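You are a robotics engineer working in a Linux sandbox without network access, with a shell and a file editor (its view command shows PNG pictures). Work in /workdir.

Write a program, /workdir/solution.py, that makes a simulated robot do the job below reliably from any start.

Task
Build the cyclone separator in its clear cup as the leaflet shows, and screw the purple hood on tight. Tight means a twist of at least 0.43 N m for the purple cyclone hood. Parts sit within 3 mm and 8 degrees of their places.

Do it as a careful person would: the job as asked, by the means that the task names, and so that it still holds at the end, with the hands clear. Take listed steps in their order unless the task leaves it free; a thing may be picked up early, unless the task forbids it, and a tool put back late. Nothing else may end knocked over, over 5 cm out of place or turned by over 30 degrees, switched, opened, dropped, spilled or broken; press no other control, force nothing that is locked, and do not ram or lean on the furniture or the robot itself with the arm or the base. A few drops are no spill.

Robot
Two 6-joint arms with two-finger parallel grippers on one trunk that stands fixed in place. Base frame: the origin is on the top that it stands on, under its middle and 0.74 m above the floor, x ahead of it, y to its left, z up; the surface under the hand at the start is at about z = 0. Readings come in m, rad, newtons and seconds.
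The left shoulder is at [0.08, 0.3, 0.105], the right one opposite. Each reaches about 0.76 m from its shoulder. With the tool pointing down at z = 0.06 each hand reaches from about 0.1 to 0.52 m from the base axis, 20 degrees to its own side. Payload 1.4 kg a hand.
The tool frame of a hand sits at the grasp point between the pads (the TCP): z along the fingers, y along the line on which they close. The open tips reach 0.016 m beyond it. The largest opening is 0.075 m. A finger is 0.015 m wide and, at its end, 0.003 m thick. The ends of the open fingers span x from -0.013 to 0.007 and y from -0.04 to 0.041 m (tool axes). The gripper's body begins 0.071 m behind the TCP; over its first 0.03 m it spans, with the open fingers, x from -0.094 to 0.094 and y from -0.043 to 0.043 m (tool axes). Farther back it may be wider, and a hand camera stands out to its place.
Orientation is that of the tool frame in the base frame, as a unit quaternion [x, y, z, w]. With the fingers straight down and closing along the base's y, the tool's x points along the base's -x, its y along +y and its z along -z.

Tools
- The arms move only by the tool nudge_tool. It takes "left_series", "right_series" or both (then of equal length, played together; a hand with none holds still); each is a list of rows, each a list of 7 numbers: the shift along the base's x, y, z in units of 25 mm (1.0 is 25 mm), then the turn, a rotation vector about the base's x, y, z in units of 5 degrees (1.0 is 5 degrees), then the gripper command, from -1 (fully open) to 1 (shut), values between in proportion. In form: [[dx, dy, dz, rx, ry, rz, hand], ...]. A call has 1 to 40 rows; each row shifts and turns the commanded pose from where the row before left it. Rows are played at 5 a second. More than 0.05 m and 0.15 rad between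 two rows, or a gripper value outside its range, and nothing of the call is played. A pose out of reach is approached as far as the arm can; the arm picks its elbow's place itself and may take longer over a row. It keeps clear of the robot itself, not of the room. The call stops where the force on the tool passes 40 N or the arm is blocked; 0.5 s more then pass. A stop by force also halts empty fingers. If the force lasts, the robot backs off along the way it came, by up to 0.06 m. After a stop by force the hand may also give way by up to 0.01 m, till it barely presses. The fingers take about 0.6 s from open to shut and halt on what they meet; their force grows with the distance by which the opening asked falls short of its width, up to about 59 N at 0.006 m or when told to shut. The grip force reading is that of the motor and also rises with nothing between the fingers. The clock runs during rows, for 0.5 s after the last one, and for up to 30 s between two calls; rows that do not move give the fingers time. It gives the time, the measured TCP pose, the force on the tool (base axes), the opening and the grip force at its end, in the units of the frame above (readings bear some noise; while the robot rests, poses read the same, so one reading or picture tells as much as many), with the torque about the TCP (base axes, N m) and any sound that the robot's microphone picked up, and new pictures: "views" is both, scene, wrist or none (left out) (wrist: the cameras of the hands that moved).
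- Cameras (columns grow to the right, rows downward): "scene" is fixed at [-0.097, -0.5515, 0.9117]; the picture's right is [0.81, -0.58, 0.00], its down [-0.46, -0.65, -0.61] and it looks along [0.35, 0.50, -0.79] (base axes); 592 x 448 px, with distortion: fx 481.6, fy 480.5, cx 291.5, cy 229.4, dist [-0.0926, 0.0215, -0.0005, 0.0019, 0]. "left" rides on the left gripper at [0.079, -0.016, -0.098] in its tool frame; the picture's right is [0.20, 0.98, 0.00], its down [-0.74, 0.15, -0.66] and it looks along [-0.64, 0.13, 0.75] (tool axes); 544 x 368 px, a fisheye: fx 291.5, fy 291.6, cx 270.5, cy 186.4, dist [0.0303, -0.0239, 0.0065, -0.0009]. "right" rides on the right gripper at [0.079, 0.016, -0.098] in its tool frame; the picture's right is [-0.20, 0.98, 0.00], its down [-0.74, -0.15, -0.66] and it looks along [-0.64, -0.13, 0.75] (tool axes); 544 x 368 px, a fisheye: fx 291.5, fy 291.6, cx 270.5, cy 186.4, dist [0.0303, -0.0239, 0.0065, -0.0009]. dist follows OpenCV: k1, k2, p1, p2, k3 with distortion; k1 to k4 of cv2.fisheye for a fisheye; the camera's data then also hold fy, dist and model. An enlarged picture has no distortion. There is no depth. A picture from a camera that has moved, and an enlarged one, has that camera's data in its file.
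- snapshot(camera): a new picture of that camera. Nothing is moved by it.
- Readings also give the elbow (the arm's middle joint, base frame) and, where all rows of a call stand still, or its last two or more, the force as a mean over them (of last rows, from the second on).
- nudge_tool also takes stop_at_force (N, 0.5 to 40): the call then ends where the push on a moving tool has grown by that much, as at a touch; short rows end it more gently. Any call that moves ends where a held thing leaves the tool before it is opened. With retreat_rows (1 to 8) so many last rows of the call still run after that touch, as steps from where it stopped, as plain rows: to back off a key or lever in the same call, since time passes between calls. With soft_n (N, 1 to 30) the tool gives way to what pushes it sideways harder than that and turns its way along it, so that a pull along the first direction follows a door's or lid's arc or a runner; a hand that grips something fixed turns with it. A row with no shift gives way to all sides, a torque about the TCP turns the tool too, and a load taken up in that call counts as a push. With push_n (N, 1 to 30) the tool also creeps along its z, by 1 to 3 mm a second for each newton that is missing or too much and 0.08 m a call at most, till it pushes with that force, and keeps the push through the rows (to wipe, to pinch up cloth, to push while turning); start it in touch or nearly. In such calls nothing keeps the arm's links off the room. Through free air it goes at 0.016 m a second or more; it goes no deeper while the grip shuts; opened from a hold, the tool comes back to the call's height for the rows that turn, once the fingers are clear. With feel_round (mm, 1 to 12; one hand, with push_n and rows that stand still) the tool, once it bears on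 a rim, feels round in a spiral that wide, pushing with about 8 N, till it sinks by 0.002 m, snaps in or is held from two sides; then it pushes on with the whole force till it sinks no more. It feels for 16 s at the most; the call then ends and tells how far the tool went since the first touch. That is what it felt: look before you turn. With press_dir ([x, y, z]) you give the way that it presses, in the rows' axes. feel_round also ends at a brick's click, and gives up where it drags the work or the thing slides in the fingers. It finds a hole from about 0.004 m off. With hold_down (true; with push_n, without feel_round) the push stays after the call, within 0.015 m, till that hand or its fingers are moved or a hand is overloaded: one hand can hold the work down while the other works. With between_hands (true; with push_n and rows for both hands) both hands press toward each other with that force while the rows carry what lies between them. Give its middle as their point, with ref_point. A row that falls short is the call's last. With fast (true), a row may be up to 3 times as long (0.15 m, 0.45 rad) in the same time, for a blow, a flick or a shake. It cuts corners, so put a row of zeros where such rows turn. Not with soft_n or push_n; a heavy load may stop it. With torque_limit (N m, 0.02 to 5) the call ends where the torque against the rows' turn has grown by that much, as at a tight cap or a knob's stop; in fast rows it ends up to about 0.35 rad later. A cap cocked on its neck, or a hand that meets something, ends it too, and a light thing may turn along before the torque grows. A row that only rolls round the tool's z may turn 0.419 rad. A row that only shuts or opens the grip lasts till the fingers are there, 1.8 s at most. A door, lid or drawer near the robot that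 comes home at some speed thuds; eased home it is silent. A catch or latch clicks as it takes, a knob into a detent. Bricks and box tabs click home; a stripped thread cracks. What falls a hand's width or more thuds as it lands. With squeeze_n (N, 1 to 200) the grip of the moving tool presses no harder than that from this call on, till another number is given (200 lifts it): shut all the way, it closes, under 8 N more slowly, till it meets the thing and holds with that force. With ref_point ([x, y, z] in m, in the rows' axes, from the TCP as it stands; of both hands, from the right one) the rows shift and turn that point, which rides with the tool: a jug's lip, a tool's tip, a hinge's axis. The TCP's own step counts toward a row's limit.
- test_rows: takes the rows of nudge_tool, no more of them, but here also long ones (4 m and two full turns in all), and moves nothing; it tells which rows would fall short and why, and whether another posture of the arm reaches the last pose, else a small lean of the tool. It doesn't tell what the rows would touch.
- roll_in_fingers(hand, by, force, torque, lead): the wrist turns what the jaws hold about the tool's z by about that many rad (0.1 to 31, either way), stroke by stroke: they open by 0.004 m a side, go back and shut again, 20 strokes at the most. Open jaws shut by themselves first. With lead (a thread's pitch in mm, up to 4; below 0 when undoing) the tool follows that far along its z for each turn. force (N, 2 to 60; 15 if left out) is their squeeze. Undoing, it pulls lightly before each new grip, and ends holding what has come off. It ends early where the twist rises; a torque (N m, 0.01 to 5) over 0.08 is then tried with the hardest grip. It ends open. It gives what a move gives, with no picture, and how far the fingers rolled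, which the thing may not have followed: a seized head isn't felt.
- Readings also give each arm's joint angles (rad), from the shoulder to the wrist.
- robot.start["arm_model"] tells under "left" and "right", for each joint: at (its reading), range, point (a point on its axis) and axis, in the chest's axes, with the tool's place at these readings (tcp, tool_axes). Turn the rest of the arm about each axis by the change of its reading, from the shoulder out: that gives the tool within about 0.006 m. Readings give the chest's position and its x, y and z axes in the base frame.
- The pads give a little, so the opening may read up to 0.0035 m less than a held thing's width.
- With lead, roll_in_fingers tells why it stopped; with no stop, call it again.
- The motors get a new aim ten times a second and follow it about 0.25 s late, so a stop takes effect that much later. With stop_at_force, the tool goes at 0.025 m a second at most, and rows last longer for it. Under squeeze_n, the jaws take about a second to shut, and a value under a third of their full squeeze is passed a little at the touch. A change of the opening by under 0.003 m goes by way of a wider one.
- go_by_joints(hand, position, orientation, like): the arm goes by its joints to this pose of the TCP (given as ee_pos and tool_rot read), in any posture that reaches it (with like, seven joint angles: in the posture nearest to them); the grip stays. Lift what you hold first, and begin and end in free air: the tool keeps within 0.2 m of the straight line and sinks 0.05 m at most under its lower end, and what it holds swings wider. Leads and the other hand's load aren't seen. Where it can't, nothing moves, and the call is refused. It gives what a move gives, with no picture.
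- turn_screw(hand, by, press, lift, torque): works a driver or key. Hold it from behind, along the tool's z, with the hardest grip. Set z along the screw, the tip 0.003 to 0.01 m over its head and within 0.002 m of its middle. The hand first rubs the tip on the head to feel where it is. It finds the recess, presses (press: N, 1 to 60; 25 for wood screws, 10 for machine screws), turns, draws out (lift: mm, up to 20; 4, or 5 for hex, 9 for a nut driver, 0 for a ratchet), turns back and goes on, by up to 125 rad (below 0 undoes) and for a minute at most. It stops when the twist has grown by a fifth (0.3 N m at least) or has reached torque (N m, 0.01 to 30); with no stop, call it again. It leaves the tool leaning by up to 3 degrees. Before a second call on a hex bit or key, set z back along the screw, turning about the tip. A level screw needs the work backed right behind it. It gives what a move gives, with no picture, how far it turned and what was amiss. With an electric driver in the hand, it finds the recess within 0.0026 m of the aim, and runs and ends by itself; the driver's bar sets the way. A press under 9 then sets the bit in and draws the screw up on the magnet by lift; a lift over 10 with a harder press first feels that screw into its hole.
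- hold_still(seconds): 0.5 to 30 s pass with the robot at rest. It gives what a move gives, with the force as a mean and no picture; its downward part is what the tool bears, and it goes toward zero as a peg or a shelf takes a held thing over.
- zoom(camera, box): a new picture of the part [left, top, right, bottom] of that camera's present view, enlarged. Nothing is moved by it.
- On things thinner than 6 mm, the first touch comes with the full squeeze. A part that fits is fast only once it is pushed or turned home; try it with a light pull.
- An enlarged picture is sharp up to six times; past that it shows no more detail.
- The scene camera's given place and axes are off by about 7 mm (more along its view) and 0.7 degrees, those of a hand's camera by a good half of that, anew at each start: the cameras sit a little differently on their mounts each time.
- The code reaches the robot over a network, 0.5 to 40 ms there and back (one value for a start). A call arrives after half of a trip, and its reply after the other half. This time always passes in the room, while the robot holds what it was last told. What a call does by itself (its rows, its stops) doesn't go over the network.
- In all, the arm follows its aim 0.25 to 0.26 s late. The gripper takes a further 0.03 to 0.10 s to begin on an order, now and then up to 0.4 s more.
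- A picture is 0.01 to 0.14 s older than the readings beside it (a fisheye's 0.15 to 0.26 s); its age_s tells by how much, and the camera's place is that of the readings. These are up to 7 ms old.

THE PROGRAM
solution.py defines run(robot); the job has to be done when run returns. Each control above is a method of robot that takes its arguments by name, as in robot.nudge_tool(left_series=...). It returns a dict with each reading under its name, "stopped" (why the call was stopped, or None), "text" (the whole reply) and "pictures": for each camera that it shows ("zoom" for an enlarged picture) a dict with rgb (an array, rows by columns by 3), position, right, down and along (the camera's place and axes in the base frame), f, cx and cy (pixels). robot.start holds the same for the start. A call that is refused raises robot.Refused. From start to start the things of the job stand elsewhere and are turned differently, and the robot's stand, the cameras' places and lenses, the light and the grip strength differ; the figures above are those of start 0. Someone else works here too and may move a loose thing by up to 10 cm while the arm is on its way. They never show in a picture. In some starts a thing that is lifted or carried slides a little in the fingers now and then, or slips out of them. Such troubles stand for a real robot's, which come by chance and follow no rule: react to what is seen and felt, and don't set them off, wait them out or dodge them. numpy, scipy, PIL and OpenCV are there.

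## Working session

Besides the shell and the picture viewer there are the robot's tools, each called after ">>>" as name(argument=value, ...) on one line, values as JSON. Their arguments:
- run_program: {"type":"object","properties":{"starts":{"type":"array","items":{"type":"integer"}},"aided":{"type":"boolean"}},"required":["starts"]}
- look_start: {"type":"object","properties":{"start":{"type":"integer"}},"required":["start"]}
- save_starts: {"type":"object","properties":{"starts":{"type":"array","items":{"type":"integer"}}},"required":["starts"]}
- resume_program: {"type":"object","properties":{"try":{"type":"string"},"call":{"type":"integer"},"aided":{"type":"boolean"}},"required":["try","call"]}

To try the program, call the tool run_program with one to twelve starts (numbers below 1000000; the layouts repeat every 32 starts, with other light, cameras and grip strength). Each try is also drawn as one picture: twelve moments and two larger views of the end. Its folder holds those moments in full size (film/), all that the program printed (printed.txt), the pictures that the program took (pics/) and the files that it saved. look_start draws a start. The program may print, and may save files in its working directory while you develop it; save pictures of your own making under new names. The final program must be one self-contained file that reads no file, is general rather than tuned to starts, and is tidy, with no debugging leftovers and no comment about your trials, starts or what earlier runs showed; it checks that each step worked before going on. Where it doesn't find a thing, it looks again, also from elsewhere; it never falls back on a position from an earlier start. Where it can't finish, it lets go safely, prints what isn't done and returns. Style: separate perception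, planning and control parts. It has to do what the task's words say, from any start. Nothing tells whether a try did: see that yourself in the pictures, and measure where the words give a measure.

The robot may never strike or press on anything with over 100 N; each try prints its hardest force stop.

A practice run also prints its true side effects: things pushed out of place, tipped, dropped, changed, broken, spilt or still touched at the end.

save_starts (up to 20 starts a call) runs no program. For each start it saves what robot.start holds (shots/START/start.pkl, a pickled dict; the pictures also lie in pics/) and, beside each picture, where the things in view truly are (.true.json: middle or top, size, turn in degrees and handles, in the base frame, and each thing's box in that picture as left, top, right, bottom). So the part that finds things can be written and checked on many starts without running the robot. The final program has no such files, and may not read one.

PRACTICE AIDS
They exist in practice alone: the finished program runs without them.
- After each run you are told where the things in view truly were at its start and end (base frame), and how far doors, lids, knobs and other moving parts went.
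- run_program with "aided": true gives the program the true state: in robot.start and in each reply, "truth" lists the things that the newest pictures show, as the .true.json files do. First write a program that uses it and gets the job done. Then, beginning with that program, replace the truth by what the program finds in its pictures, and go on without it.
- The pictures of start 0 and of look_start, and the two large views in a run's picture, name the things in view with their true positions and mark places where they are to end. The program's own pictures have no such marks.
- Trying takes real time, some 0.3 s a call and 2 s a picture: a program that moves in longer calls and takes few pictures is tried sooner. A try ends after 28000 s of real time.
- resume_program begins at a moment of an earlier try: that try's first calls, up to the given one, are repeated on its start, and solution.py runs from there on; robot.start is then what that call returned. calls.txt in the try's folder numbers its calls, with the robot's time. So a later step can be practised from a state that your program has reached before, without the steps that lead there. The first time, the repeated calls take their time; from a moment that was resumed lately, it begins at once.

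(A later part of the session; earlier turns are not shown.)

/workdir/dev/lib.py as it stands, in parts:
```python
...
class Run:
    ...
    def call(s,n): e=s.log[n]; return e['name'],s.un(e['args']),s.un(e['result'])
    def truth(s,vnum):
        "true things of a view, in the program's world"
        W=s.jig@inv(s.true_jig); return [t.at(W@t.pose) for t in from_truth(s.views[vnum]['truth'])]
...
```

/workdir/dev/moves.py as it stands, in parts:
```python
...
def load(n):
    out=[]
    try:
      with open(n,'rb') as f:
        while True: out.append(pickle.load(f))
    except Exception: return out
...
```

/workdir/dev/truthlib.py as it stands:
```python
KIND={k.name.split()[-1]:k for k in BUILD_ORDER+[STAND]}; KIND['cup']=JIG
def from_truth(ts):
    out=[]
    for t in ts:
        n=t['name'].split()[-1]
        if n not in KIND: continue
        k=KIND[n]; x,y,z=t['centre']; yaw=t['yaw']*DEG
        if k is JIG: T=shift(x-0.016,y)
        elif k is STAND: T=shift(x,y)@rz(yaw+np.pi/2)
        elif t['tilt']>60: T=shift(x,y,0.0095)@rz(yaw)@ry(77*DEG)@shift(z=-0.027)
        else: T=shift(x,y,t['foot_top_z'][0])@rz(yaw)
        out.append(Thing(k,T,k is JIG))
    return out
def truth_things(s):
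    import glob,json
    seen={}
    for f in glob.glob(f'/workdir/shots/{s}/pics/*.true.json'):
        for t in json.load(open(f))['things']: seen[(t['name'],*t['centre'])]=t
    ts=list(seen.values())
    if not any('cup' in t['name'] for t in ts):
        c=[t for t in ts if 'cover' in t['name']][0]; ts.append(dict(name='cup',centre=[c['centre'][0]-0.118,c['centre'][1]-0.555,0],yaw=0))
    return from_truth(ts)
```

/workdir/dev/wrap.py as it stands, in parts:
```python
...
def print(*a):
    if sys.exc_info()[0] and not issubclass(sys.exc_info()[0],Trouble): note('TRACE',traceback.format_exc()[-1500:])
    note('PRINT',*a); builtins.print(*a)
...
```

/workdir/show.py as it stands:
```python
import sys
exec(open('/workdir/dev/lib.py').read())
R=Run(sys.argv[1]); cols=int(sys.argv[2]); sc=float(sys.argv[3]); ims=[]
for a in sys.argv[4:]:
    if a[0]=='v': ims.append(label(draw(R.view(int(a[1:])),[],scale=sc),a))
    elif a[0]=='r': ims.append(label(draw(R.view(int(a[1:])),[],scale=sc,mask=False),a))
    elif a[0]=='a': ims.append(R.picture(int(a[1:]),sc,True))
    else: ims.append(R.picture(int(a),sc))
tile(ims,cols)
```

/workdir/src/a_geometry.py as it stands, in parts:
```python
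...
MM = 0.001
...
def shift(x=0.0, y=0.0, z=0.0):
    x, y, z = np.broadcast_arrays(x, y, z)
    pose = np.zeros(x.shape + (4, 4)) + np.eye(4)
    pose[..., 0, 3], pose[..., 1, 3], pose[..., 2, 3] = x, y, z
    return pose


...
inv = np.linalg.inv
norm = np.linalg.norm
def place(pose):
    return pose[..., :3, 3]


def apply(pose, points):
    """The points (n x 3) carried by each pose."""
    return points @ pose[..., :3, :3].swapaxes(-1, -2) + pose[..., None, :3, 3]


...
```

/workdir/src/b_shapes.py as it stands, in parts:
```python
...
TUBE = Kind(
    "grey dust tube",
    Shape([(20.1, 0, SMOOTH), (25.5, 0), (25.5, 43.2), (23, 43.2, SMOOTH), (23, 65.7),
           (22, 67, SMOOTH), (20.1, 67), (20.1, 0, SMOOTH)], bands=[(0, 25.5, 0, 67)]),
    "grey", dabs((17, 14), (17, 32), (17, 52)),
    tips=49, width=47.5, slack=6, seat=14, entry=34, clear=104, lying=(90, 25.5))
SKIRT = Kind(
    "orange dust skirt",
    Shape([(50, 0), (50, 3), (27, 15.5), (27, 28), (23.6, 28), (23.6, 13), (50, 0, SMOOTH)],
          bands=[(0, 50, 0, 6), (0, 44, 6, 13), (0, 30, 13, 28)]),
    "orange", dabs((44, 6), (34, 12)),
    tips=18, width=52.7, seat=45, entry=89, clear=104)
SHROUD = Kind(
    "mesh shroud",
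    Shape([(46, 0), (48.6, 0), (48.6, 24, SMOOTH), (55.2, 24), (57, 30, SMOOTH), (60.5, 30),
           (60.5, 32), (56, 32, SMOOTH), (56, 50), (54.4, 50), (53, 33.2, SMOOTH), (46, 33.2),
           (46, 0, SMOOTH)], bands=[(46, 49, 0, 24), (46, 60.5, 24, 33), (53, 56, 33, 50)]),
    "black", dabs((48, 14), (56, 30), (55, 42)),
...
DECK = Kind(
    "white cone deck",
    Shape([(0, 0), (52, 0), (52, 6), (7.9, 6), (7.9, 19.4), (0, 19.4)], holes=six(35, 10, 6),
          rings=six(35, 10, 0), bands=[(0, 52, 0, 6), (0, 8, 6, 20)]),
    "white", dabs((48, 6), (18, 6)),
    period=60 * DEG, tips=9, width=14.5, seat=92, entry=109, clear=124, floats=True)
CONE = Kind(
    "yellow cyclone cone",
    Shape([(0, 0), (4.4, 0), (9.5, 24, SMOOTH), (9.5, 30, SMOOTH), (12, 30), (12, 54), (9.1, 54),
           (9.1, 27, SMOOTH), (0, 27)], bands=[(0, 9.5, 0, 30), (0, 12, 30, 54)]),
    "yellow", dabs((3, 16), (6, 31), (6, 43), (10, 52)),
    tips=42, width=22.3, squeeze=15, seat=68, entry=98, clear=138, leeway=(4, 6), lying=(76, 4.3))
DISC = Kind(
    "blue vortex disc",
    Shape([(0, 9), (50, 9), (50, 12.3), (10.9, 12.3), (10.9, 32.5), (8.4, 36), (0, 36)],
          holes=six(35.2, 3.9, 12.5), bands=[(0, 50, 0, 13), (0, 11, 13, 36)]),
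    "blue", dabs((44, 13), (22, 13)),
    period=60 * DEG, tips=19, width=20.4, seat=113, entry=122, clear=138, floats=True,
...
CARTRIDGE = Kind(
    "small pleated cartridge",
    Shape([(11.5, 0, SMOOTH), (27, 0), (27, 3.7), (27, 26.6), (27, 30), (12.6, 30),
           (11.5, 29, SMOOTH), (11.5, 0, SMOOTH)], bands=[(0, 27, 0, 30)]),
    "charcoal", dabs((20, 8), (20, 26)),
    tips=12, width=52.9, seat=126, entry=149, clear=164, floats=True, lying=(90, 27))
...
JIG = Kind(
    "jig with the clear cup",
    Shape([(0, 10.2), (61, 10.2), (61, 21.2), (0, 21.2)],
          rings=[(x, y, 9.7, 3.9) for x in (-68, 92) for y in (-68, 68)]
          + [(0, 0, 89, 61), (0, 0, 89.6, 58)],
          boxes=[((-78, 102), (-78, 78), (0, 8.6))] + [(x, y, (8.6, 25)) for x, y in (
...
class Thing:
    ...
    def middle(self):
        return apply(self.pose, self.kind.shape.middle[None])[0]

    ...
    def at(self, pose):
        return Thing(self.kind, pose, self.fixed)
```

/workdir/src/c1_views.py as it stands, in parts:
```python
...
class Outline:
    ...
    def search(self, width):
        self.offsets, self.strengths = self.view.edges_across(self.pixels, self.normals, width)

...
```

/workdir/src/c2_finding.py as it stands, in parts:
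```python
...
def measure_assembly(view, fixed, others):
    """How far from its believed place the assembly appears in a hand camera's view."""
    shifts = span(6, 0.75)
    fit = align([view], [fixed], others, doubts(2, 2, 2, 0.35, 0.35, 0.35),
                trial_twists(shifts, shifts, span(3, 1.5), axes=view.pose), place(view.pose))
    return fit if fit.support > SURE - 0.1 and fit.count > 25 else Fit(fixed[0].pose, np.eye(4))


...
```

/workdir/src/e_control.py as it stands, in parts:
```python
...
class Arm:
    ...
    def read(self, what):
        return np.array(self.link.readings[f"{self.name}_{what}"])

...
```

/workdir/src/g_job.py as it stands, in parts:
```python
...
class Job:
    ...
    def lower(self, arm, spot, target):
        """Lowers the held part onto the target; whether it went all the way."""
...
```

```bash
cd /workdir; cat > dev/bias5.py <<'E'
"""how well do variants of the check measure a seated part's offset from the cup's axis?"""
exec(open('/workdir/dev/lib.py').read())
from collections import defaultdict
rows=[]
for d in [d for n in sys.argv[2:] for d in sorted(glob.glob('/workdir/runs/%03d_start*'%int(n)))]:
    name='%d.%s'%(int(d.split('/')[-1][:3]),d.split('start')[-1]); R=Run(name); L=R.log
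    for i,e in enumerate(L):
        if e['name']!='measure_seated' or [x['name'] for x in L[i-3:i]]!=['measure_held','measure_assembly','measure_assembly']: continue
        _,as_,rs=R.call(i); k=as_[1].kind
        if k not in (DECK,DISC,CARTRIDGE,SHROUD) or rs.support<0.5: continue
        (_,ah,rh),(_,a1,r1),(_,a2,r2)=[R.call(j) for j in (i-3,i-2,i-1)]
        v=as_[0]; ts=[t for t in R.truth(v.num) if t.kind is k]; th=[t for t in R.truth(ah[0].num) if t.kind is k]
        if not ts or not th or norm((ts[0].middle-place(R.jig))[:2])>0.006: continue
        fixed=a2[1]; rigid=[t for t in fixed if t.kind in (JIG,TUBE,SKIRT,SHROUD)]; rest=[t for t in fixed if t not in rigid]
        row=dict(run=name,i=i,kind=k.name,axis=place(R.jig),true=ts[0].middle,true_held=th[0].middle,eye=place(v.pose),eye1=place(a1[0].pose),seen=as_[1].at(rs.pose).middle,held=ah[1].at(rh.pose).middle,below=fixed[-1].middle)
        for tag,a,r in (('2',a2,r2),('1',a1,r1)):
            row['chain'+tag]=r.motion
            f=measure_assembly(a[0],a[1][:1],a[1][1:]+a[2]); row['jig'+tag]=f.motion; row['jign'+tag]=f.count
            n=len(rigid); f=measure_assembly(a[0],a[1][:n],a[1][n:]+a[2]); row['rigid'+tag]=f.motion; row['rigidn'+tag]=f.count
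        rows.append(row)
pickle.dump(rows,open(sys.argv[1],'wb'))
E
(python3 dev/bias5.py /tmp/b5a.pkl 38 40 & python3 dev/bias5.py /tmp/b5b.pkl 39 37; wait); cat > dev/bias5b.py <<'E'
exec(open('/workdir/dev/lib.py').read())
rows=sum((pickle.load(open(f,'rb')) for f in glob.glob('/tmp/b5?.pkl')),[])
def P(m,p): return apply(m,p[None])[0]
for k in (SHROUD,DECK,DISC,CARTRIDGE):
    rs=[r for r in rows if r['kind']==k.name]; z=k.seat*MM+k.shape.middle[2]
    T=np.array([(r['true']-r['axis'])[:2] for r in rs])*1000
    print(k.name,len(rs),'true offset rms %.2f max %.1f mean'%(np.sqrt((T**2).sum(1).mean()),norm(T,axis=1).max()),T.mean(0).round(2),'n jig',np.median([r['jign2'] for r in rs]),'rigid',np.median([r['rigidn2'] for r in rs]))
    for ref in ('calib','chain','jig','rigid'):
        for ray in (0,1):
            E=[]
            for r in rs:
                m=inv(r.get(ref+'2',np.eye(4))); p=P(m,r['seen']); e=P(m,r['eye']); dz=p[2]-z
                if ray: p=p+(p-e)*(z-p[2])/(p[2]-e[2])
                u=(p-e)[:2]; u/=norm(u); d=(p-r['true'])[:2]; E.append([d@u,u[0]*d[1]-u[1]*d[0],dz])
            E=np.array(E)*1000; n=norm(E[:,:2],axis=1)
            print('   %-6s ray%d rms %.2f max %.1f  mean(along,side,z)'%(ref,ray,np.sqrt((n**2).mean()),n.max()),E.mean(0).round(2),'sd',E.std(0).round(2))
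E
python3 dev/bias5b.py
```

```text
mesh shroud 42 true offset rms 0.83 max 1.3 mean [0.12 0.11] n jig 325.5 rigid 655.0
   calib  ray0 rms 1.07 max 2.4  mean(along,side,z) [-0.06  0.01  1.18] sd [0.69 0.82 0.5 ]
   calib  ray1 rms 1.75 max 3.5  mean(along,side,z) [1.17 0.01 1.18] sd [1.01 0.82 0.5 ]
   chain  ray0 rms 0.52 max 0.9  mean(along,side,z) [ 0.05 -0.09  0.41] sd [0.33 0.4  0.31]
   chain  ray1 rms 0.79 max 1.5  mean(along,side,z) [ 0.48 -0.09  0.41] sd [0.47 0.4  0.31]
   jig    ray0 rms 0.58 max 1.0  mean(along,side,z) [ 0.01 -0.08  0.78] sd [0.41 0.4  0.18]
   jig    ray1 rms 1.04 max 1.6  mean(along,side,z) [ 0.83 -0.08  0.78] sd [0.47 0.4  0.18]
   rigid  ray0 rms 0.52 max 0.9  mean(along,side,z) [ 0.05 -0.09  0.41] sd [0.33 0.4  0.31]
   rigid  ray1 rms 0.79 max 1.5  mean(along,side,z) [ 0.48 -0.09  0.41] sd [0.47 0.4  0.31]
white cone deck 42 true offset rms 1.08 max 2.2 mean [0.01 0.22] n jig 199.0 rigid 917.5
   calib  ray0 rms 0.92 max 2.1  mean(along,side,z) [0.1  0.21 1.06] sd [0.46 0.76 0.43]
   calib  ray1 rms 1.74 max 3.4  mean(along,side,z) [1.38 0.21 1.06] sd [0.71 0.76 0.43]
   chain  ray0 rms 0.73 max 1.7  mean(along,side,z) [ 0.25 -0.    0.08] sd [0.38 0.57 0.1 ]
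   chain  ray1 rms 0.78 max 1.7  mean(along,side,z) [ 0.34 -0.    0.08] sd [0.4  0.57 0.1 ]
   jig    ray0 rms 0.75 max 1.6  mean(along,side,z) [-0.27 -0.09  0.63] sd [0.51 0.47 0.17]
   jig    ray1 rms 0.85 max 1.6  mean(along,side,z) [ 0.47 -0.09  0.63] sd [0.53 0.47 0.17]
   rigid  ray0 rms 0.73 max 1.7  mean(along,side,z) [ 0.25 -0.    0.08] sd [0.38 0.57 0.1 ]
   rigid  ray1 rms 0.78 max 1.7  mean(along,side,z) [ 0.34 -0.    0.08] sd [0.4  0.57 0.1 ]
blue vortex disc 41 true offset rms 1.43 max 3.0 mean [ 0.29 -0.  ] n jig 67.0 rigid 504.0
   calib  ray0 rms 0.84 max 1.7  mean(along,side,z) [-0.05  0.01  1.35] sd [0.44 0.71 0.5 ]
   calib  ray1 rms 1.75 max 4.3  mean(along,side,z) [1.38 0.01 1.35] sd [0.8  0.71 0.5 ]
   chain  ray0 rms 1.24 max 2.0  mean(along,side,z) [-0.2   0.07  0.33] sd [0.69 1.01 0.14]
   chain  ray1 rms 1.20 max 2.0  mean(along,side,z) [0.15 0.07 0.33] sd [0.63 1.01 0.14]
   jig    ray0 rms 0.86 max 1.8  mean(along,side,z) [-0.31 -0.03  1.01] sd [0.54 0.6  0.55]
   jig    ray1 rms 1.23 max 2.9  mean(along,side,z) [ 0.77 -0.03  1.01] sd [0.76 0.6  0.55]
   rigid  ray0 rms 1.25 max 2.0  mean(along,side,z) [-0.2   0.06  0.32] sd [0.69 1.01 0.13]
   rigid  ray1 rms 1.21 max 2.0  mean(along,side,z) [0.14 0.06 0.32] sd [0.64 1.01 0.13]
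small pleated cartridge 42 true offset rms 1.43 max 3.6 mean [ 0.07 -0.07] n jig 44.5 rigid 442.5
   calib  ray0 rms 0.77 max 1.8  mean(along,side,z) [0.1  0.08 0.61] sd [0.46 0.61 0.36]
   calib  ray1 rms 2.31 max 12.8  mean(along,side,z) [1.06 0.08 0.61] sd [1.96 0.61 0.36]
   chain  ray0 rms 1.20 max 2.9  mean(along,side,z) [ 0.06  0.11 -0.17] sd [0.88 0.8  0.32]
   chain  ray1 rms 3.94 max 24.5  mean(along,side,z) [-0.73  0.11 -0.17] sd [3.79 0.8  0.32]
   jig    ray0 rms 1.33 max 2.8  mean(along,side,z) [-0.44  0.01  0.3 ] sd [0.99 0.77 0.54]
   jig    ray1 rms 4.37 max 27.2  mean(along,side,z) [-0.76  0.01  0.3 ] sd [4.24 0.77 0.54]
   rigid  ray0 rms 1.22 max 2.9  mean(along,side,z) [ 0.04  0.08 -0.1 ] sd [0.86 0.86 0.72]
   rigid  ray1 rms 1.71 max 8.1  mean(along,side,z) [-0.4   0.08 -0.1 ] sd [1.42 0.86 0.72]
```

```bash
cd /workdir; sed -n '/^class ArmModel/,$p' src/a_geometry.py; sed -n 363,381p runs/039_start206/notes.txt | cut -c1-170; grep -n "BLUE" runs/038_start1045/notes.txt | tail -1; awk '/MOVE BLUE/{f=1} f{print} /MOVE PURPLE/{exit}' runs/038_start1045/notes.txt | cut -c1-170
```

```text
class ArmModel:
    """Where the tool and the hand camera truly are for given joint readings.

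    The 18 errors are six joint offsets, a twist of the arm's base and a twist
    of the camera on its mount.
    """

    def __init__(self, side, mount, errors=np.zeros(18)):
        self.side, self.nominal_mount, self.errors = side, mount, errors
        self.foot = BASE * (1, side, 0)
        self.base = twist(errors[6:12], self.foot)
        self.mount = twist(errors[12:], place(mount)) @ mount

    def changed(self, step):
        return ArmModel(self.side, self.nominal_mount, self.errors + step)

    def links(self, joints):
        true = joints + self.errors[:6] + sag(joints)
        return [self.base @ pose for pose in link_poses(self.side, true)]

    def tool(self, joints):
        return self.links(joints)[3]

    def camera(self, joints):
        return self.tool(joints) @ self.mount

    def solve(self, tool):
        joints = backward(self.side, inv(self.base) @ tool) - self.errors[:6]
        return joints - sag(joints)
 509.6 #381 measure_assembly v258 0.4s sup 0.00 n 0 top moves [0.0 0.0 0.0] [0.0 0.0 0.0]
 511.4    r v0.03 at [292 58 210] err [-1.7 1.6 -1.4 -0.1 0.2 0.2] F [-0 1 -0] Mz 0.01 w 39.9
 512.5    r v0.03 at [294 56 210] err [0.7 -0.2 -1.5 -0.3 -0.1 -0.1] F [2 3 1] Mz -0.07 w 39.9
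 514.0    r v0.03T at [294 55 200] err [0.6 -1.1 0.7 -0.2 0.1 -0.2] F [2 2 1] Mz 0.00 w 39.9
 515.3    r v0.03T at [294 55 189] err [0.3 -0.7 0.3 0.0 0.1 -0.1] F [3 2 0] Mz -0.04 w 39.9
 516.6    r v0.03T at [294 56 185] err [0.5 0.4 7.0 0.7 -0.2 -0.1] F [2 2 4] Mz 0.04 w 39.9
 517.5    r v0.03 at [295 56 186] err [1.3 0.4 2.4 0.3 -0.2 -0.2] F [-2 -4 -2] Mz 0.01 w 39.9
 518.4    r v0.03 at [295 56 186] err [1.3 0.4 2.8 0.4 -0.3 -0.2] F [0 0 2] Mz -0.03 w 39.9
 519.3    r v0.03 at [295 56 186] err [1.3 0.5 2.3 0.4 -0.3 -0.2] F [1 0 4] Mz 0.02 w 39.9
 519.3 == lower 50s real 896 True z 0.3
 523.1    r v0.06 at [282 39 227] err [0.4 0.9 2.6 0.5 -0.3 0.2] F [0 -0 -1] Mz 0.00 w 51.0
 523.1 #382 measure_assembly v259 0.0s sup 0.00 n 0 top moves [0.0 0.0 0.0] [0.0 0.0 0.0]
 523.1 #383 measure_seated v259 0.3s hood sup 0.66 n 317 moved [1.1 -0.6 0.8 0.2 -0.2 -0.0] err[1.1 -0.7 1.3] tilt 0.2/0 true[292 65 138]
 523.1 == inspect 2s real 909 fixed True off [1.1 -0.4 0.0] err[1.2 -0.5 0.5] tilt 0.0/0 true[292 65 138]
 527.8    r v0.20 at [231 -491 296] err [-2.4 -1.8 5.0 -1.3 -0.8 -0.5] F [-0 0 1] Mz -0.05 w 51.0
 537.5    l v0.20 at [265 58 220] err [-0.3 -0.9 -2.1 -0.4 0.3 0.2] F [-0 0 1] Mz -0.04 w 64.7
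 539.2    l v0.06 at [291 61 184] err [-0.9 0.6 -1.3 0.1 0.6 -0.2] F [-1 -0 3] Mz -0.02 w 64.6
 542.0    l v0.20T at [291 64 184] err [-1.1 1.0 5.3 -0.4 -0.7 0.1] F [0 -2 3] Mz 0.04 w 40.4
 543.6    l v0.20T at [292 67 183] err [-1.1 1.0 5.2 -0.6 -0.5 0.3] F [-0 -2 4] Mz 0.05 w 40.4
308: 411.4 == first_move 0s real 744 MOVE BLUE VORTEX DISC right cost 0.6 pitch 20 skew -0 final True[-28 28 90 46 78 -39] to[300 -315 113]
 379.5 == first_move 0s real 690 MOVE BLUE VORTEX DISC right cost 0.4 pitch 20 skew 0 final True[-26 26 93 40 89 -9] to[300 -315 113]
 384.0    r v0.20 at [432 -466 79] err [0.7 -1.3 3.3 -0.6 -0.7 0.0] F [-2 1 -1] Mz 0.00 w 44.2
 384.0 #300 measure_loose v175 0.3s disc sup 0.75 n 493 moved [-2.5 0.6 2.2 0.1 0.1 0.4] err[-0.2 0.3 1.0] tilt 0.0/0 yaw 0.2 true[442 -491 18]
 384.0 #301 has_left v175 0.0s blue vortex disc LEFT
 384.0 PRINT The blue vortex disc: it is no longer where it was seen.
 388.1    r v0.06 at [416 -460 116] err [-0.8 -0.0 -3.9 0.2 0.5 0.1] F [1 -0 -0] Mz -0.01 w 55.3
 388.1 #305 find v182 2.4s blue vortex disc 0 of 1 least 0.62
 395.3    r v0.20 at [368 -310 208] err [-1.6 1.1 -3.3 0.2 1.0 -0.1] F [-0 -1 -1] Mz 0.03 w 75.0
 395.3 == look_at 4s real 713 right camera [305 -244 297]
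 395.3 #306 find v183 0.2s blue vortex disc 1 of 1 least 0.62 [450 -473 17]err[0.4 -1.7 -0.9] tilt 0.2/0 yaw -0.1 true[442 -491 18]
 395.3 == first_move 0s real 716 MOVE BLUE VORTEX DISC right cost 0.6 pitch 15 skew 0 final True[-26 31 85 49 97 20] to[300 -315 113]
 400.8    r v0.20 at [440 -464 81] err [1.2 -3.1 3.9 -0.2 -0.6 -0.2] F [-3 1 -1] Mz -0.05 w 44.8
 400.8 #310 measure_loose v185 0.3s disc sup 0.75 n 501 moved [0.3 0.0 1.7 -0.4 0.1 0.2] err[0.7 -1.6 0.8] tilt 0.2/0 yaw 0.1 true[442 -491 18]
 400.8 #311 has_left v185 0.0s blue vortex disc LEFT
 400.8 PRINT The blue vortex disc: it is no longer where it was seen.
 404.9    r v0.06 at [432 -457 124] err [0.3 -1.3 -0.8 0.1 0.1 -0.1] F [1 -1 -1] Mz 0.02 w 55.9
 404.9 #315 find v192 2.2s blue vortex disc 0 of 1 least 0.62
 411.4    r v0.20 at [372 -310 212] err [2.4 1.2 0.2 0.1 -0.1 0.3] F [2 0 1] Mz 0.03 w 75.3
 411.4 == look_at 6s real 742 right camera [307 -244 299]
 411.4 #316 find v193 0.2s blue vortex disc 1 of 1 least 0.62 [448 -469 16]err[-1.0 2.1 -1.7] tilt 0.4/0 yaw 0.3 true[442 -491 18]
 411.4 == first_move 0s real 744 MOVE BLUE VORTEX DISC right cost 0.6 pitch 20 skew -0 final True[-28 28 90 46 78 -39] to[300 -315 113]
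 417.6    r v0.20 at [428 -472 76] err [0.0 2.0 0.9 0.1 -0.2 0.1] F [-1 1 -1] Mz -0.02 w 45.0
 417.6 #320 measure_loose v195 0.3s disc sup 0.76 n 530 moved [1.7 -2.0 2.7 -0.4 -0.4 -0.1] err[0.6 0.2 1.0] tilt 0.2/0 yaw 0.2 true[442 -491 18]
 419.7    r v0.06 at [443 -472 35] err [-1.5 0.1 -0.5 0.4 0.2 0.0] F [1 -1 1] Mz 0.03 w 45.0
 422.8    r v0.06 at [444 -472 60] err [0.1 -0.2 -0.1 0.1 0.1 0.0] F [1 -1 -1] Mz -0.01 w 20.5
 422.8 #322 measure_held v196 0.2s disc sup 0.72 n 427 moved [-0.3 0.7 -0.1 -0.0 -0.0 -0.2] err[0.2 0.8 1.8] tilt 0.2/0 yaw 0.0 true[442 -491 42]
 426.6    r v0.15 at [290 -315 174] err [-3.8 0.2 1.3 -0.1 -0.0 -0.1] F [1 -2 1] Mz 0.02 w 20.5
 427.7    r v0.06 at [294 -316 161] err [-0.4 -0.5 -2.3 -0.0 0.4 -0.3] F [0 -0 1] Mz 0.01 w 20.5
 427.7 #323 measure_held v197 0.2s disc sup 0.70 n 427 moved [-0.0 0.0 -0.0 0.0 -0.0 0.0] err[-0.5 0.5 0.6] tilt 0.4/1 yaw 0.3 true[292 -336 144]
 427.7 #324 measure_assembly v198 0.5s sup 0.56 n 833 top moves [0.2 1.5 0.5] [-0.3 0.0 0.9]
 429.4    r v0.03 at [293 -314 161] err [-0.7 0.5 1.3 -0.3 -0.4 0.0] F [-1 -1 -1] Mz -0.02 w 20.5
 430.8    r v0.03T at [294 -314 148] err [0.6 0.2 0.5 0.2 -0.2 -0.1] F [-0 0 2] Mz 0.00 w 20.5
 431.9    r v0.03T at [294 -315 148] err [0.1 0.1 7.8 -0.2 -1.3 -0.1] F [0 0 7] Mz 0.03 w 20.5
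 431.9 == lower 14s real 795 True z 1.0
 435.4    r v0.06 at [278 -314 192] err [0.2 -0.1 1.1 -0.1 -0.4 -0.0] F [-1 2 -2] Mz -0.03 w 31.5
 435.4 #325 measure_assembly v199 0.5s sup 0.58 n 705 top moves [0.8 1.5 3.1] [-0.5 -0.1 0.3]
 435.4 #326 measure_seated v199 0.3s disc sup 0.70 n 563 moved [0.3 -0.0 1.9 0.2 -0.3 0.2] err[0.5 0.7 3.4] tilt 0.4/0 yaw -0.0 true[292 -335 131]
 435.4 == inspect 2s real 806 fixed True off [0.3 -0.0 0.0] err[0.3 -0.0 0.0] tilt 0.0/0 yaw -0.2 true[292 -335 131]
 435.4 == first_move 0s real 812 MOVE SMALL PLEATED CARTRIDGE right cost 16.0 pitch -25 skew -0 final True[-49 4 133 67 87 9] to[300 -315 126]
 442.0    r v0.20 at [168 -369 68] err [1.1 -1.1 -1.7 0.2 0.1 -0.1] F [-0 -1 1] Mz -0.05 w 74.5
 442.0 #332 measure_loose v207 0.4s cartridge sup 0.71 n 285 moved [-0.0 -0.8 0.4 0.1 0.1 0.0] err[-0.1 -0.4 0.5] tilt 0.3/0 true[149 -370 15]
 444.2    r v0.06 at [158 -352 29] err [-0.3 0.0 -0.7 0.3 0.4 -0.3] F [-1 -0 2] Mz 0.06 w 74.5
 447.0    r v0.06 at [157 -351 52] err [0.4 -0.0 -0.8 -0.3 -0.3 -0.0] F [0 -0 -1] Mz 0.04 w 51.8
 447.0 #334 measure_held v208 0.2s cartridge sup 0.71 n 484 moved [0.4 -0.4 -0.0 -0.1 -0.2 0.0] err[-0.2 -0.9 0.6] tilt 0.3/0 true[150 -370 39]
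 454.4    r v0.15 at [298 -314 192] err [-1.3 0.2 0.6 -0.0 -0.1 -0.1] F [0 -1 0] Mz 0.00 w 51.8
 455.5    r v0.06 at [298 -315 184] err [-0.7 -0.3 0.3 -0.2 0.1 -0.1] F [0 0 1] Mz 0.02 w 51.8
 455.5 #335 measure_held v209 0.2s cartridge sup 0.74 n 485 moved [-0.0 -0.0 0.0 0.0 0.2 -0.0] err[-0.7 -0.4 0.3] tilt 0.3/0 true[292 -335 171]
 455.5 #336 measure_assembly v210 0.7s sup 0.64 n 664 top moves [-0.4 0.3 1.1] [0.5 -0.3 -0.2]
 457.4    r v0.03 at [298 -315 180] err [0.0 -0.8 -0.8 -0.2 -0.0 0.0] F [1 -0 1] Mz -0.02 w 51.8
 458.7    r v0.03T at [298 -314 168] err [-0.2 -0.0 -0.2 -0.1 0.0 -0.2] F [1 -1 2] Mz 0.00 w 51.8
 459.8    r v0.03T at [298 -313 157] err [-0.0 1.0 -0.5 -0.0 0.2 0.3] F [1 -1 -0] Mz -0.02 w 51.8
 460.9    r v0.03T at [300 -313 155] err [2.1 1.3 7.7 0.1 -1.1 0.3] F [-0 -1 6] Mz -0.03 w 51.8
 462.0    r v0.03 at [300 -313 155] err [1.7 0.9 2.6 0.0 -1.0 0.3] F [-0 -0 3] Mz 0.04 w 51.8
 463.1    r v0.03 at [300 -314 155] err [1.8 0.4 2.2 0.1 -0.9 0.2] F [-0 1 4] Mz -0.01 w 51.8
 464.1    r v0.03 at [300 -314 154] err [1.5 0.6 2.0 0.2 -0.7 0.2] F [-1 1 4] Mz -0.04 w 51.8
 464.1 == lower 22s real 866 True z 0.1
 467.8    r v0.06 at [282 -322 192] err [-1.7 2.3 -3.2 0.4 0.8 -0.1] F [-1 0 -1] Mz -0.02 w 63.5
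 467.8 #337 measure_assembly v211 0.7s sup 0.59 n 941 top moves [0.7 1.1 0.5] [-0.2 0.6 -0.1]
 467.8 #338 measure_seated v211 0.3s cartridge sup 0.76 n 279 moved [1.4 0.6 0.8 0.3 -0.7 -0.0] err[-0.4 0.1 1.0] tilt 0.4/0 true[294 -334 141]
 467.8 == inspect 3s real 877 fixed True off [1.4 0.6 0.0] err[-0.6 -0.4 0.0] tilt 0.0/0 true[294 -334 141]
 467.8 == first_move 0s real 884 MOVE PURPLE CYCLONE HOOD right cost 3.9 pitch 50 skew -0 final True[-35 51 49 29 87 -4] to[300 -315 86]
```

```bash
cd /workdir; grep -c "LEFT" runs/03[789]_*/notes.txt runs/040_*/notes.txt | grep -v ":0"; grep -h -B1 "LEFT" runs/03[89]_*/notes.txt runs/040_*/notes.txt | grep measure_loose | cut -c1-150; python3 show.py 38.1045 3 0.8 v174 v175 v185 v195 v183 v193
```

```text
runs/037_start16/notes.txt:1
runs/037_start22/notes.txt:16
runs/037_start23/notes.txt:1
runs/037_start24/notes.txt:1
runs/038_start1045/notes.txt:2
 384.0 #300 measure_loose v175 0.3s disc sup 0.75 n 493 moved [-2.5 0.6 2.2 0.1 0.1 0.4] err[-0.2 0.3 1.0] tilt 0.0/0 yaw 0.2 true[442 -491 18]
 400.8 #310 measure_loose v185 0.3s disc sup 0.75 n 501 moved [0.3 0.0 1.7 -0.4 0.1 0.2] err[0.7 -1.6 0.8] tilt 0.2/0 yaw 0.1 true[442 -491 18]
```

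View /tmp/m.png

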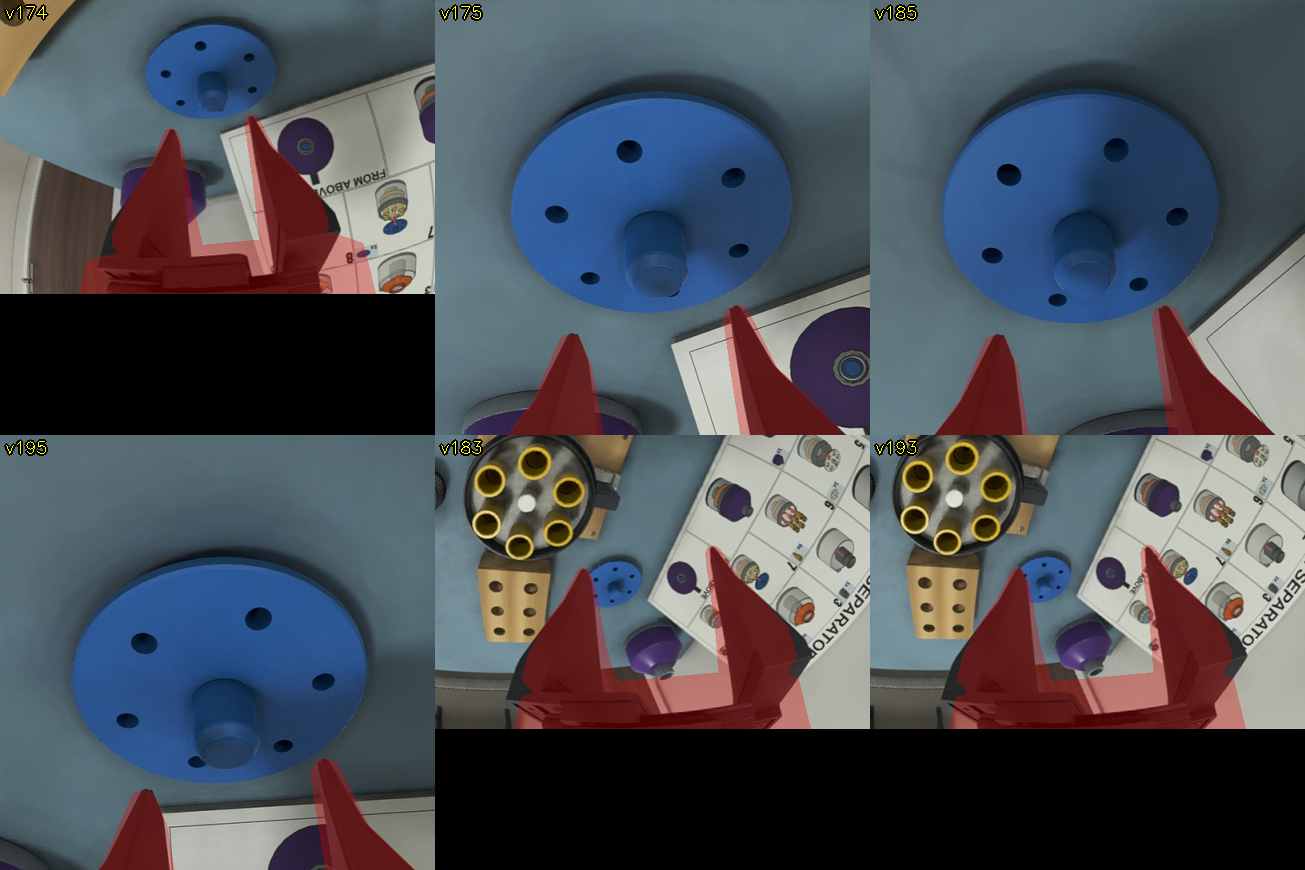

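```bash
cd /workdir
cat > dev/bias5.py <<'E'
"""how well do variants of aim and check measure a part's offset from the cup's axis?"""
exec(open('/workdir/dev/lib.py').read())
rows=[]
for d in [d for n in sys.argv[2:] for d in sorted(glob.glob('/workdir/runs/%03d_start*'%int(n)))]:
    name='%d.%s'%(int(d.split('/')[-1][:3]),d.split('start')[-1]); R=Run(name); L=R.log
    for i,e in enumerate(L):
        if e['name']!='measure_seated' or [x['name'] for x in L[i-3:i]]!=['measure_held','measure_assembly','measure_assembly']: continue
        _,as_,rs=R.call(i); k=as_[1].kind
        if k not in (DECK,DISC,CARTRIDGE) or rs.support<0.5: continue
        (_,ah,rh),(_,a1,r1),(_,a2,r2)=[R.call(j) for j in (i-3,i-2,i-1)]
        v=as_[0]; ts=[t for t in R.truth(v.num) if t.kind is k]; th=[t for t in R.truth(ah[0].num) if t.kind is k]
        if not ts or not th or norm((ts[0].middle-place(R.jig))[:2])>0.006: continue
        fixed=a2[1]; n=4
        row=dict(run=name,i=i,kind=k.name,axis=place(R.jig),true2=ts[0].middle,true1=th[0].middle,eye2=place(v.pose),eye1=place(a1[0].pose),seen2=as_[1].at(rs.pose).middle,seen1=ah[1].at(rh.pose).middle,
                 all1={t.kind.name:t.middle for t in R.truth(ah[0].num)},all2={t.kind.name:t.middle for t in R.truth(v.num)})
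        deck=[t for t in fixed if t.kind is DECK]
        def centred(t):
            ref=deck[0] if t.kind is CONE else t
            return t.at(shift(*(place(R.jig)-place(ref.pose))[:2])@t.pose)
        nominal=[centred(t) for t in fixed]
        for tag,a,r in (('2',a2,r2),('1',a1,r1)):
            row['chain'+tag]=r.motion
            for key,ref,rest in (('jig',fixed[:1],fixed[1:]),('nomall',nominal,[]),('nomrigid',nominal[:n],nominal[n:])):
                f=measure_assembly(a[0],ref,rest+a[2]); row[key+tag]=f.motion; row[key+'n'+tag]=f.count
        rows.append(row)
pickle.dump(rows,open(sys.argv[1],'wb'))
E
(python3 dev/bias5.py /tmp/b5a.pkl 38 40 & python3 dev/bias5.py /tmp/b5b.pkl 39 37; wait); cat > dev/bias5b.py <<'E'
exec(open('/workdir/dev/lib.py').read())
rows=sum((pickle.load(open(f,'rb')) for f in glob.glob('/tmp/b5?.pkl')),[])
def P(m,p): return apply(m,p[None])[0]
for k in (DECK,DISC,CARTRIDGE):
    rs=[r for r in rows if r['kind']==k.name]
    for tag in '12':
        print(k.name,len(rs),'aim' if tag=='1' else 'check')
        for ref in ('chain','jig','nomall','nomrigid'):
            s='   %-9s'%ref
            for w in (0,0.33,0.5,1):
                E=[]
                for r in rs:
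                    p=w*P(inv(r[ref+tag]),r['seen'+tag])+(1-w)*r['seen'+tag]; E.append((p-r['true'+tag])[:2])
                E=np.array(E)*1000; n=norm(E,axis=1); s+=' | w%.2f rms %.2f max %.1f'%(w,np.sqrt((n**2).mean()),n.max())
            print(s)
E
python3 dev/bias5b.py
```

```text
white cone deck 42 aim
   chain     | w0.00 rms 0.87 max 1.8 | w0.33 rms 0.66 max 1.4 | w0.50 rms 0.58 max 1.2 | w1.00 rms 0.52 max 1.0
   jig       | w0.00 rms 0.87 max 1.8 | w0.33 rms 0.74 max 1.4 | w0.50 rms 0.75 max 1.4 | w1.00 rms 1.06 max 1.9
   nomall    | w0.00 rms 0.87 max 1.8 | w0.33 rms 0.73 max 1.6 | w0.50 rms 0.71 max 1.5 | w1.00 rms 0.89 max 1.6
   nomrigid  | w0.00 rms 0.87 max 1.8 | w0.33 rms 0.73 max 1.6 | w0.50 rms 0.71 max 1.5 | w1.00 rms 0.89 max 1.6
white cone deck 42 check
   chain     | w0.00 rms 0.92 max 2.1 | w0.33 rms 0.73 max 1.5 | w0.50 rms 0.68 max 1.3 | w1.00 rms 0.73 max 1.7
   jig       | w0.00 rms 0.92 max 2.1 | w0.33 rms 0.75 max 1.6 | w0.50 rms 0.70 max 1.5 | w1.00 rms 0.75 max 1.6
   nomall    | w0.00 rms 0.92 max 2.1 | w0.33 rms 0.74 max 1.7 | w0.50 rms 0.67 max 1.5 | w1.00 rms 0.68 max 1.5
   nomrigid  | w0.00 rms 0.92 max 2.1 | w0.33 rms 0.74 max 1.7 | w0.50 rms 0.67 max 1.5 | w1.00 rms 0.68 max 1.5
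blue vortex disc 41 aim
   chain     | w0.00 rms 0.80 max 1.6 | w0.33 rms 0.74 max 1.3 | w0.50 rms 0.81 max 1.4 | w1.00 rms 1.28 max 2.0
   jig       | w0.00 rms 0.80 max 1.6 | w0.33 rms 0.79 max 1.7 | w0.50 rms 0.84 max 1.9 | w1.00 rms 1.16 max 2.4
   nomall    | w0.00 rms 0.80 max 1.6 | w0.33 rms 0.72 max 1.4 | w0.50 rms 0.76 max 1.5 | w1.00 rms 1.13 max 2.0
   nomrigid  | w0.00 rms 0.80 max 1.6 | w0.33 rms 0.73 max 1.4 | w0.50 rms 0.77 max 1.5 | w1.00 rms 1.13 max 2.0
blue vortex disc 41 check
   chain     | w0.00 rms 0.84 max 1.7 | w0.33 rms 0.78 max 1.5 | w0.50 rms 0.84 max 1.5 | w1.00 rms 1.24 max 2.0
   jig       | w0.00 rms 0.84 max 1.7 | w0.33 rms 0.72 max 1.5 | w0.50 rms 0.71 max 1.4 | w1.00 rms 0.86 max 1.8
   nomall    | w0.00 rms 0.84 max 1.7 | w0.33 rms 0.73 max 1.5 | w0.50 rms 0.75 max 1.4 | w1.00 rms 1.00 max 1.7
   nomrigid  | w0.00 rms 0.84 max 1.7 | w0.33 rms 0.74 max 1.5 | w0.50 rms 0.75 max 1.4 | w1.00 rms 1.00 max 1.8
small pleated cartridge 42 aim
   chain     | w0.00 rms 0.74 max 1.5 | w0.33 rms 0.59 max 1.2 | w0.50 rms 0.57 max 1.1 | w1.00 rms 0.74 max 1.5
   jig       | w0.00 rms 0.74 max 1.5 | w0.33 rms 0.82 max 1.5 | w0.50 rms 0.99 max 1.7 | w1.00 rms 1.68 max 3.5
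   nomall    | w0.00 rms 0.74 max 1.5 | w0.33 rms 0.76 max 1.5 | w0.50 rms 0.90 max 1.9 | w1.00 rms 1.51 max 3.0
   nomrigid  | w0.00 rms 0.74 max 1.5 | w0.33 rms 0.65 max 1.4 | w0.50 rms 0.70 max 1.3 | w1.00 rms 1.10 max 2.2
small pleated cartridge 42 check
   chain     | w0.00 rms 0.77 max 1.8 | w0.33 rms 0.72 max 1.4 | w0.50 rms 0.78 max 1.7 | w1.00 rms 1.20 max 2.9
   jig       | w0.00 rms 0.77 max 1.8 | w0.33 rms 0.74 max 1.3 | w0.50 rms 0.82 max 1.5 | w1.00 rms 1.33 max 2.8
   nomall    | w0.00 rms 0.77 max 1.8 | w0.33 rms 0.67 max 1.2 | w0.50 rms 0.72 max 1.5 | w1.00 rms 1.14 max 2.7
   nomrigid  | w0.00 rms 0.77 max 1.8 | w0.33 rms 0.63 max 1.2 | w0.50 rms 0.63 max 1.1 | w1.00 rms 0.93 max 1.6
```

```bash
cd /workdir; cat > dev/lowerstats.py <<'E'
"""lateral errors (outward, sideways) at the stages of lower(), from the notes"""
import sys,glob,re,numpy as np
from collections import defaultdict
S=defaultdict(lambda:defaultdict(list))
for f in [f for n in sys.argv[1:] for f in sorted(glob.glob('/workdir/runs/%03d_start*/notes.txt'%int(n)))]:
    rows=[]; kind=None
    for l in open(f):
        m=re.search(r'measure_held \S+ \S+ (\w+)',l)
        if m: kind=m.group(1); rows=[]
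        m=re.search(r' ([lr]) v([\d.]+)(T?) at \[(.*?)\] err \[(.*?)\] F \[(.*?)\]',l)
        if m:
            at=np.array(m.group(4).split(),float); e=np.array(m.group(5).split(),float); u=at[:2]-(80,300 if m.group(1)=='l' else -300); u/=np.hypot(*u)
            rows.append((m.group(3),e[:2]@u,u[0]*e[1]-u[1]*e[0],e[2],at[2]))
        if '== lower' in l and 'True' in l and rows and rows[-1][4]>45:
            T=[i for i,r in enumerate(rows) if r[0]]
            if not T: continue
            S[kind]['poised'].append(rows[T[0]-1][1:4]); S[kind]['pressed'].append(rows[T[-1]][1:4]); S[kind]['end'].append(rows[-1][1:4])
            if len(T)>1: S[kind]['before press'].append(rows[T[-2]][1:4])
            S[kind]['z at end'].append((0,0,float(l.split('z ')[-1])))
for k in S:
    for st,v in S[k].items():
        v=np.array(v); print('%-10s %-12s n%3d mean'%(k,st,len(v)),v.mean(0).round(2),'sd',v.std(0).round(2),'rms %.2f max %.1f'%(np.sqrt((v[:,:2]**2).sum(1).mean()),np.hypot(*v[:,:2].T).max()))
E
python3 dev/lowerstats.py 38 39 40 | grep -v "tube\|skirt\|hood"
```

```text
shroud     poised       n 36 mean [-0.07 -0.1  -0.31] sd [0.51 0.53 0.94] rms 0.75 max 1.7
shroud     pressed      n 36 mean [ 0.39 -0.04  7.25] sd [0.41 0.74 0.44] rms 0.93 max 2.0
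shroud     end          n 36 mean [ 0.35 -0.04  4.36] sd [0.45 0.41 2.4 ] rms 0.70 max 1.2
shroud     before press n 36 mean [-0.09  0.08  0.42] sd [0.67 0.65 1.32] rms 0.94 max 1.6
shroud     z at end     n 36 mean [0.   0.   0.34] sd [0.   0.   0.37] rms 0.00 max 0.0
deck       poised       n 36 mean [-0.14 -0.08  0.07] sd [0.51 0.6  1.22] rms 0.81 max 1.6
deck       pressed      n 36 mean [ 0.08 -0.09  7.56] sd [0.61 0.53 0.61] rms 0.82 max 1.7
deck       end          n 36 mean [ 0.1  -0.12  5.83] sd [0.56 0.43 2.49] rms 0.72 max 1.3
deck       before press n 36 mean [-0.01 -0.02  0.36] sd [0.4  0.62 1.35] rms 0.73 max 1.5
deck       z at end     n 36 mean [0.   0.   0.53] sd [0.   0.   0.62] rms 0.00 max 0.0
cone       poised       n216 mean [ 0.02 -0.02 -0.27] sd [0.53 0.58 1.13] rms 0.79 max 2.9
cone       pressed      n216 mean [1.05 0.   6.36] sd [1.21 0.73 0.75] rms 1.76 max 8.2
cone       end          n216 mean [0.53 0.02 2.59] sd [0.76 0.51 2.2 ] rms 1.06 max 2.7
cone       before press n216 mean [ 0.19 -0.06  0.06] sd [0.55 0.7  1.21] rms 0.91 max 2.4
cone       z at end     n216 mean [ 0.    0.   -0.56] sd [0.   0.   0.68] rms 0.00 max 0.0
disc       poised       n 35 mean [ 0.06 -0.09 -0.03] sd [0.62 0.47 1.03] rms 0.78 max 2.8
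disc       pressed      n 35 mean [ 0.1  -0.21  7.56] sd [0.55 0.7  0.5 ] rms 0.92 max 1.9
disc       end          n 35 mean [ 0.12 -0.05  5.09] sd [0.65 0.52 2.69] rms 0.85 max 1.7
disc       before press n 35 mean [ 0.31 -0.21  0.89] sd [0.6  0.71 0.46] rms 1.00 max 1.9
disc       z at end     n 35 mean [0.   0.   0.45] sd [0.   0.   0.45] rms 0.00 max 0.0
cartridge  poised       n 35 mean [ 0.03  0.04 -0.34] sd [0.48 0.49 1.11] rms 0.69 max 1.2
cartridge  pressed      n 35 mean [ 0.06 -0.09  7.41] sd [0.86 0.89 0.34] rms 1.24 max 2.7
cartridge  end          n 35 mean [ 0.21 -0.1   4.18] sd [0.82 0.57 2.69] rms 1.02 max 3.6
cartridge  before press n 35 mean [-0.06 -0.08  0.15] sd [0.53 1.01 1.13] rms 1.15 max 3.1
cartridge  z at end     n 35 mean [0.   0.   0.23] sd [0.   0.   0.46] rms 0.00 max 0.0
```

```bash
cd /workdir; cat > dev/final2.py <<'E'
"""true offsets (mm) of the built-in parts from their nominal places, before the hood is screwed"""
import sys,glob,pickle,numpy as np
from collections import defaultdict
def load(n):
    out=[]
    with open(n,'rb') as f:
        while True:
            try: out.append(pickle.load(f))
            except Exception: return out
S=defaultdict(list)
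for d in [d for n in sys.argv[1:] for d in sorted(glob.glob('/workdir/runs/%03d_start*'%int(n)))]:
    V=load(d+'/views.pkl'); cup=next(t for v in V for t in v['truth'] if t['name'].endswith('cup')); ax=np.array(cup['centre'][:2])-(0.016,0)
    last={}; cones={}
    for v in V:
        for t in v['truth']:
            p=(np.array(t['centre'][:2])-ax)*1000; n=t['name'].split()[-1]
            if n=='cone' and np.hypot(*p)<45 and abs(t['centre'][2]-0.095)<0.002:
                k=round((np.degrees(np.arctan2(p[1],p[0]))-30)/60)%6; a=np.radians(30+60*k); cones[k]=(p-35*np.array([np.cos(a),np.sin(a)]),t['tilt'])
            elif np.hypot(*p)<10: last[n]=(p,t['tilt'],(t['yaw']-30+30)%60-30)
    for n,x in last.items(): S[n].append((*x[0],x[1],x[2]))
    for x in cones.values(): S['cone'].append((*x[0],x[1],0))
    if len(cones)==6: S['worst cone'].append((*max((x[0] for x in cones.values()),key=lambda p:np.hypot(*p)),max(x[1] for x in cones.values()),0))
for n in 'tube skirt shroud deck cone disc cartridge'.split()+['worst cone']:
    v=np.array(S[n]); r=np.hypot(*v[:,:2].T); print('%-11s n%3d mean'%(n,len(v)),v[:,:2].mean(0).round(2),'rms %.2f'%np.sqrt((r**2).mean()),'top',np.sort(r)[-5:].round(1),'tilt max',v[:,2].max(),'yaw sd %.1f max %.0f'%(v[:,3].std(),np.abs(v[:,3]).max()) if n in('deck','disc') else '')
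E
python3 dev/final2.py 37 38 39 40
```

```text
tube        n 42 mean [0.1  0.29] rms 0.87 top [1.4 1.4 1.4 1.4 1.4] tilt max 0.0 
skirt       n 42 mean [0.05 0.05] rms 1.07 top [1.4 1.4 1.4 1.4 1.4] tilt max 1.0 
shroud      n 42 mean [0.24 0.1 ] rms 0.85 top [1.  1.4 1.4 1.4 1.4] tilt max 0.0 
deck        n 42 mean [ 0.21 -0.05] rms 1.37 top [2.  2.2 2.2 2.2 2.2] tilt max 0.0 yaw sd 1.0 max 2
cone        n251 mean [ 0.24 -0.06] rms 1.38 top [2.7 2.8 2.8 3.2 3.6] tilt max 0.0 
disc        n 41 mean [0.02 0.07] rms 1.33 top [2.  2.2 2.2 2.2 3.2] tilt max 0.0 yaw sd 0.7 max 2
cartridge   n 41 mean [0.  0.1] rms 1.23 top [1.4 2.  2.2 2.2 3.2] tilt max 0.0 
worst cone  n 41 mean [0.35 0.02] rms 1.84 top [2.5 2.6 2.6 2.8 3.6] tilt max 0.0 
```

```bash
cd /workdir; cat > /tmp/settle.py <<'E'
import sys,glob,re,numpy as np
from collections import defaultdict
pairs=[]; firsts=[]
for f in [f for n in sys.argv[1:] for f in sorted(glob.glob('/workdir/runs/%03d_start*/notes.txt'%int(n)))]:
    seq=[]
    for l in open(f):
        if 'measure_assembly' in l: seq=[]; on=True
        m=re.search(r' ([lr]) v0.03(T?) at \[(.*?)\] err \[(.*?)\]',l)
        if m and seq is not None:
            if m.group(2):
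                if seq: firsts.append(seq[0]); pairs+=list(zip(seq,seq[1:]))
                seq=None
            else: seq.append(np.array(m.group(4).split(),float)[:3])
F=np.array(firsts); P=np.array(pairs); n=lambda v:np.hypot(v[...,0],v[...,1])
print('first',len(F),np.percentile(n(F),[25,50,75,90,99]).round(2))
print('corrections',len(P),'before',np.percentile(n(P[:,0]),[25,50,75,90]).round(2),'after',np.percentile(n(P[:,1]),[25,50,75,90,99]).round(2))
for lo,hi in((1.1,1.4),(1.4,2),(2,9)):
    k=(n(P[:,0])>=lo)&(n(P[:,0])<hi); print(lo,hi,k.sum(),np.percentile(n(P[k,1]),[25,50,75,90]).round(2),'unchanged',(n(P[k,1]-P[k,0])<0.3).mean().round(2))
E
python3 /tmp/settle.py 38 39 40
```

```text
first 471 [0.51 0.81 1.25 1.75 3.02]
corrections 259 before [1.23 1.48 1.92 2.34] after [0.62 0.99 1.48 2.   3.  ]
1.1 1.4 82 [0.62 1.   1.36 1.75] unchanged 0.01
1.4 2 92 [0.71 1.04 1.53 2.15] unchanged 0.04
2 9 56 [0.6  0.95 1.54 2.12] unchanged 0.04
```

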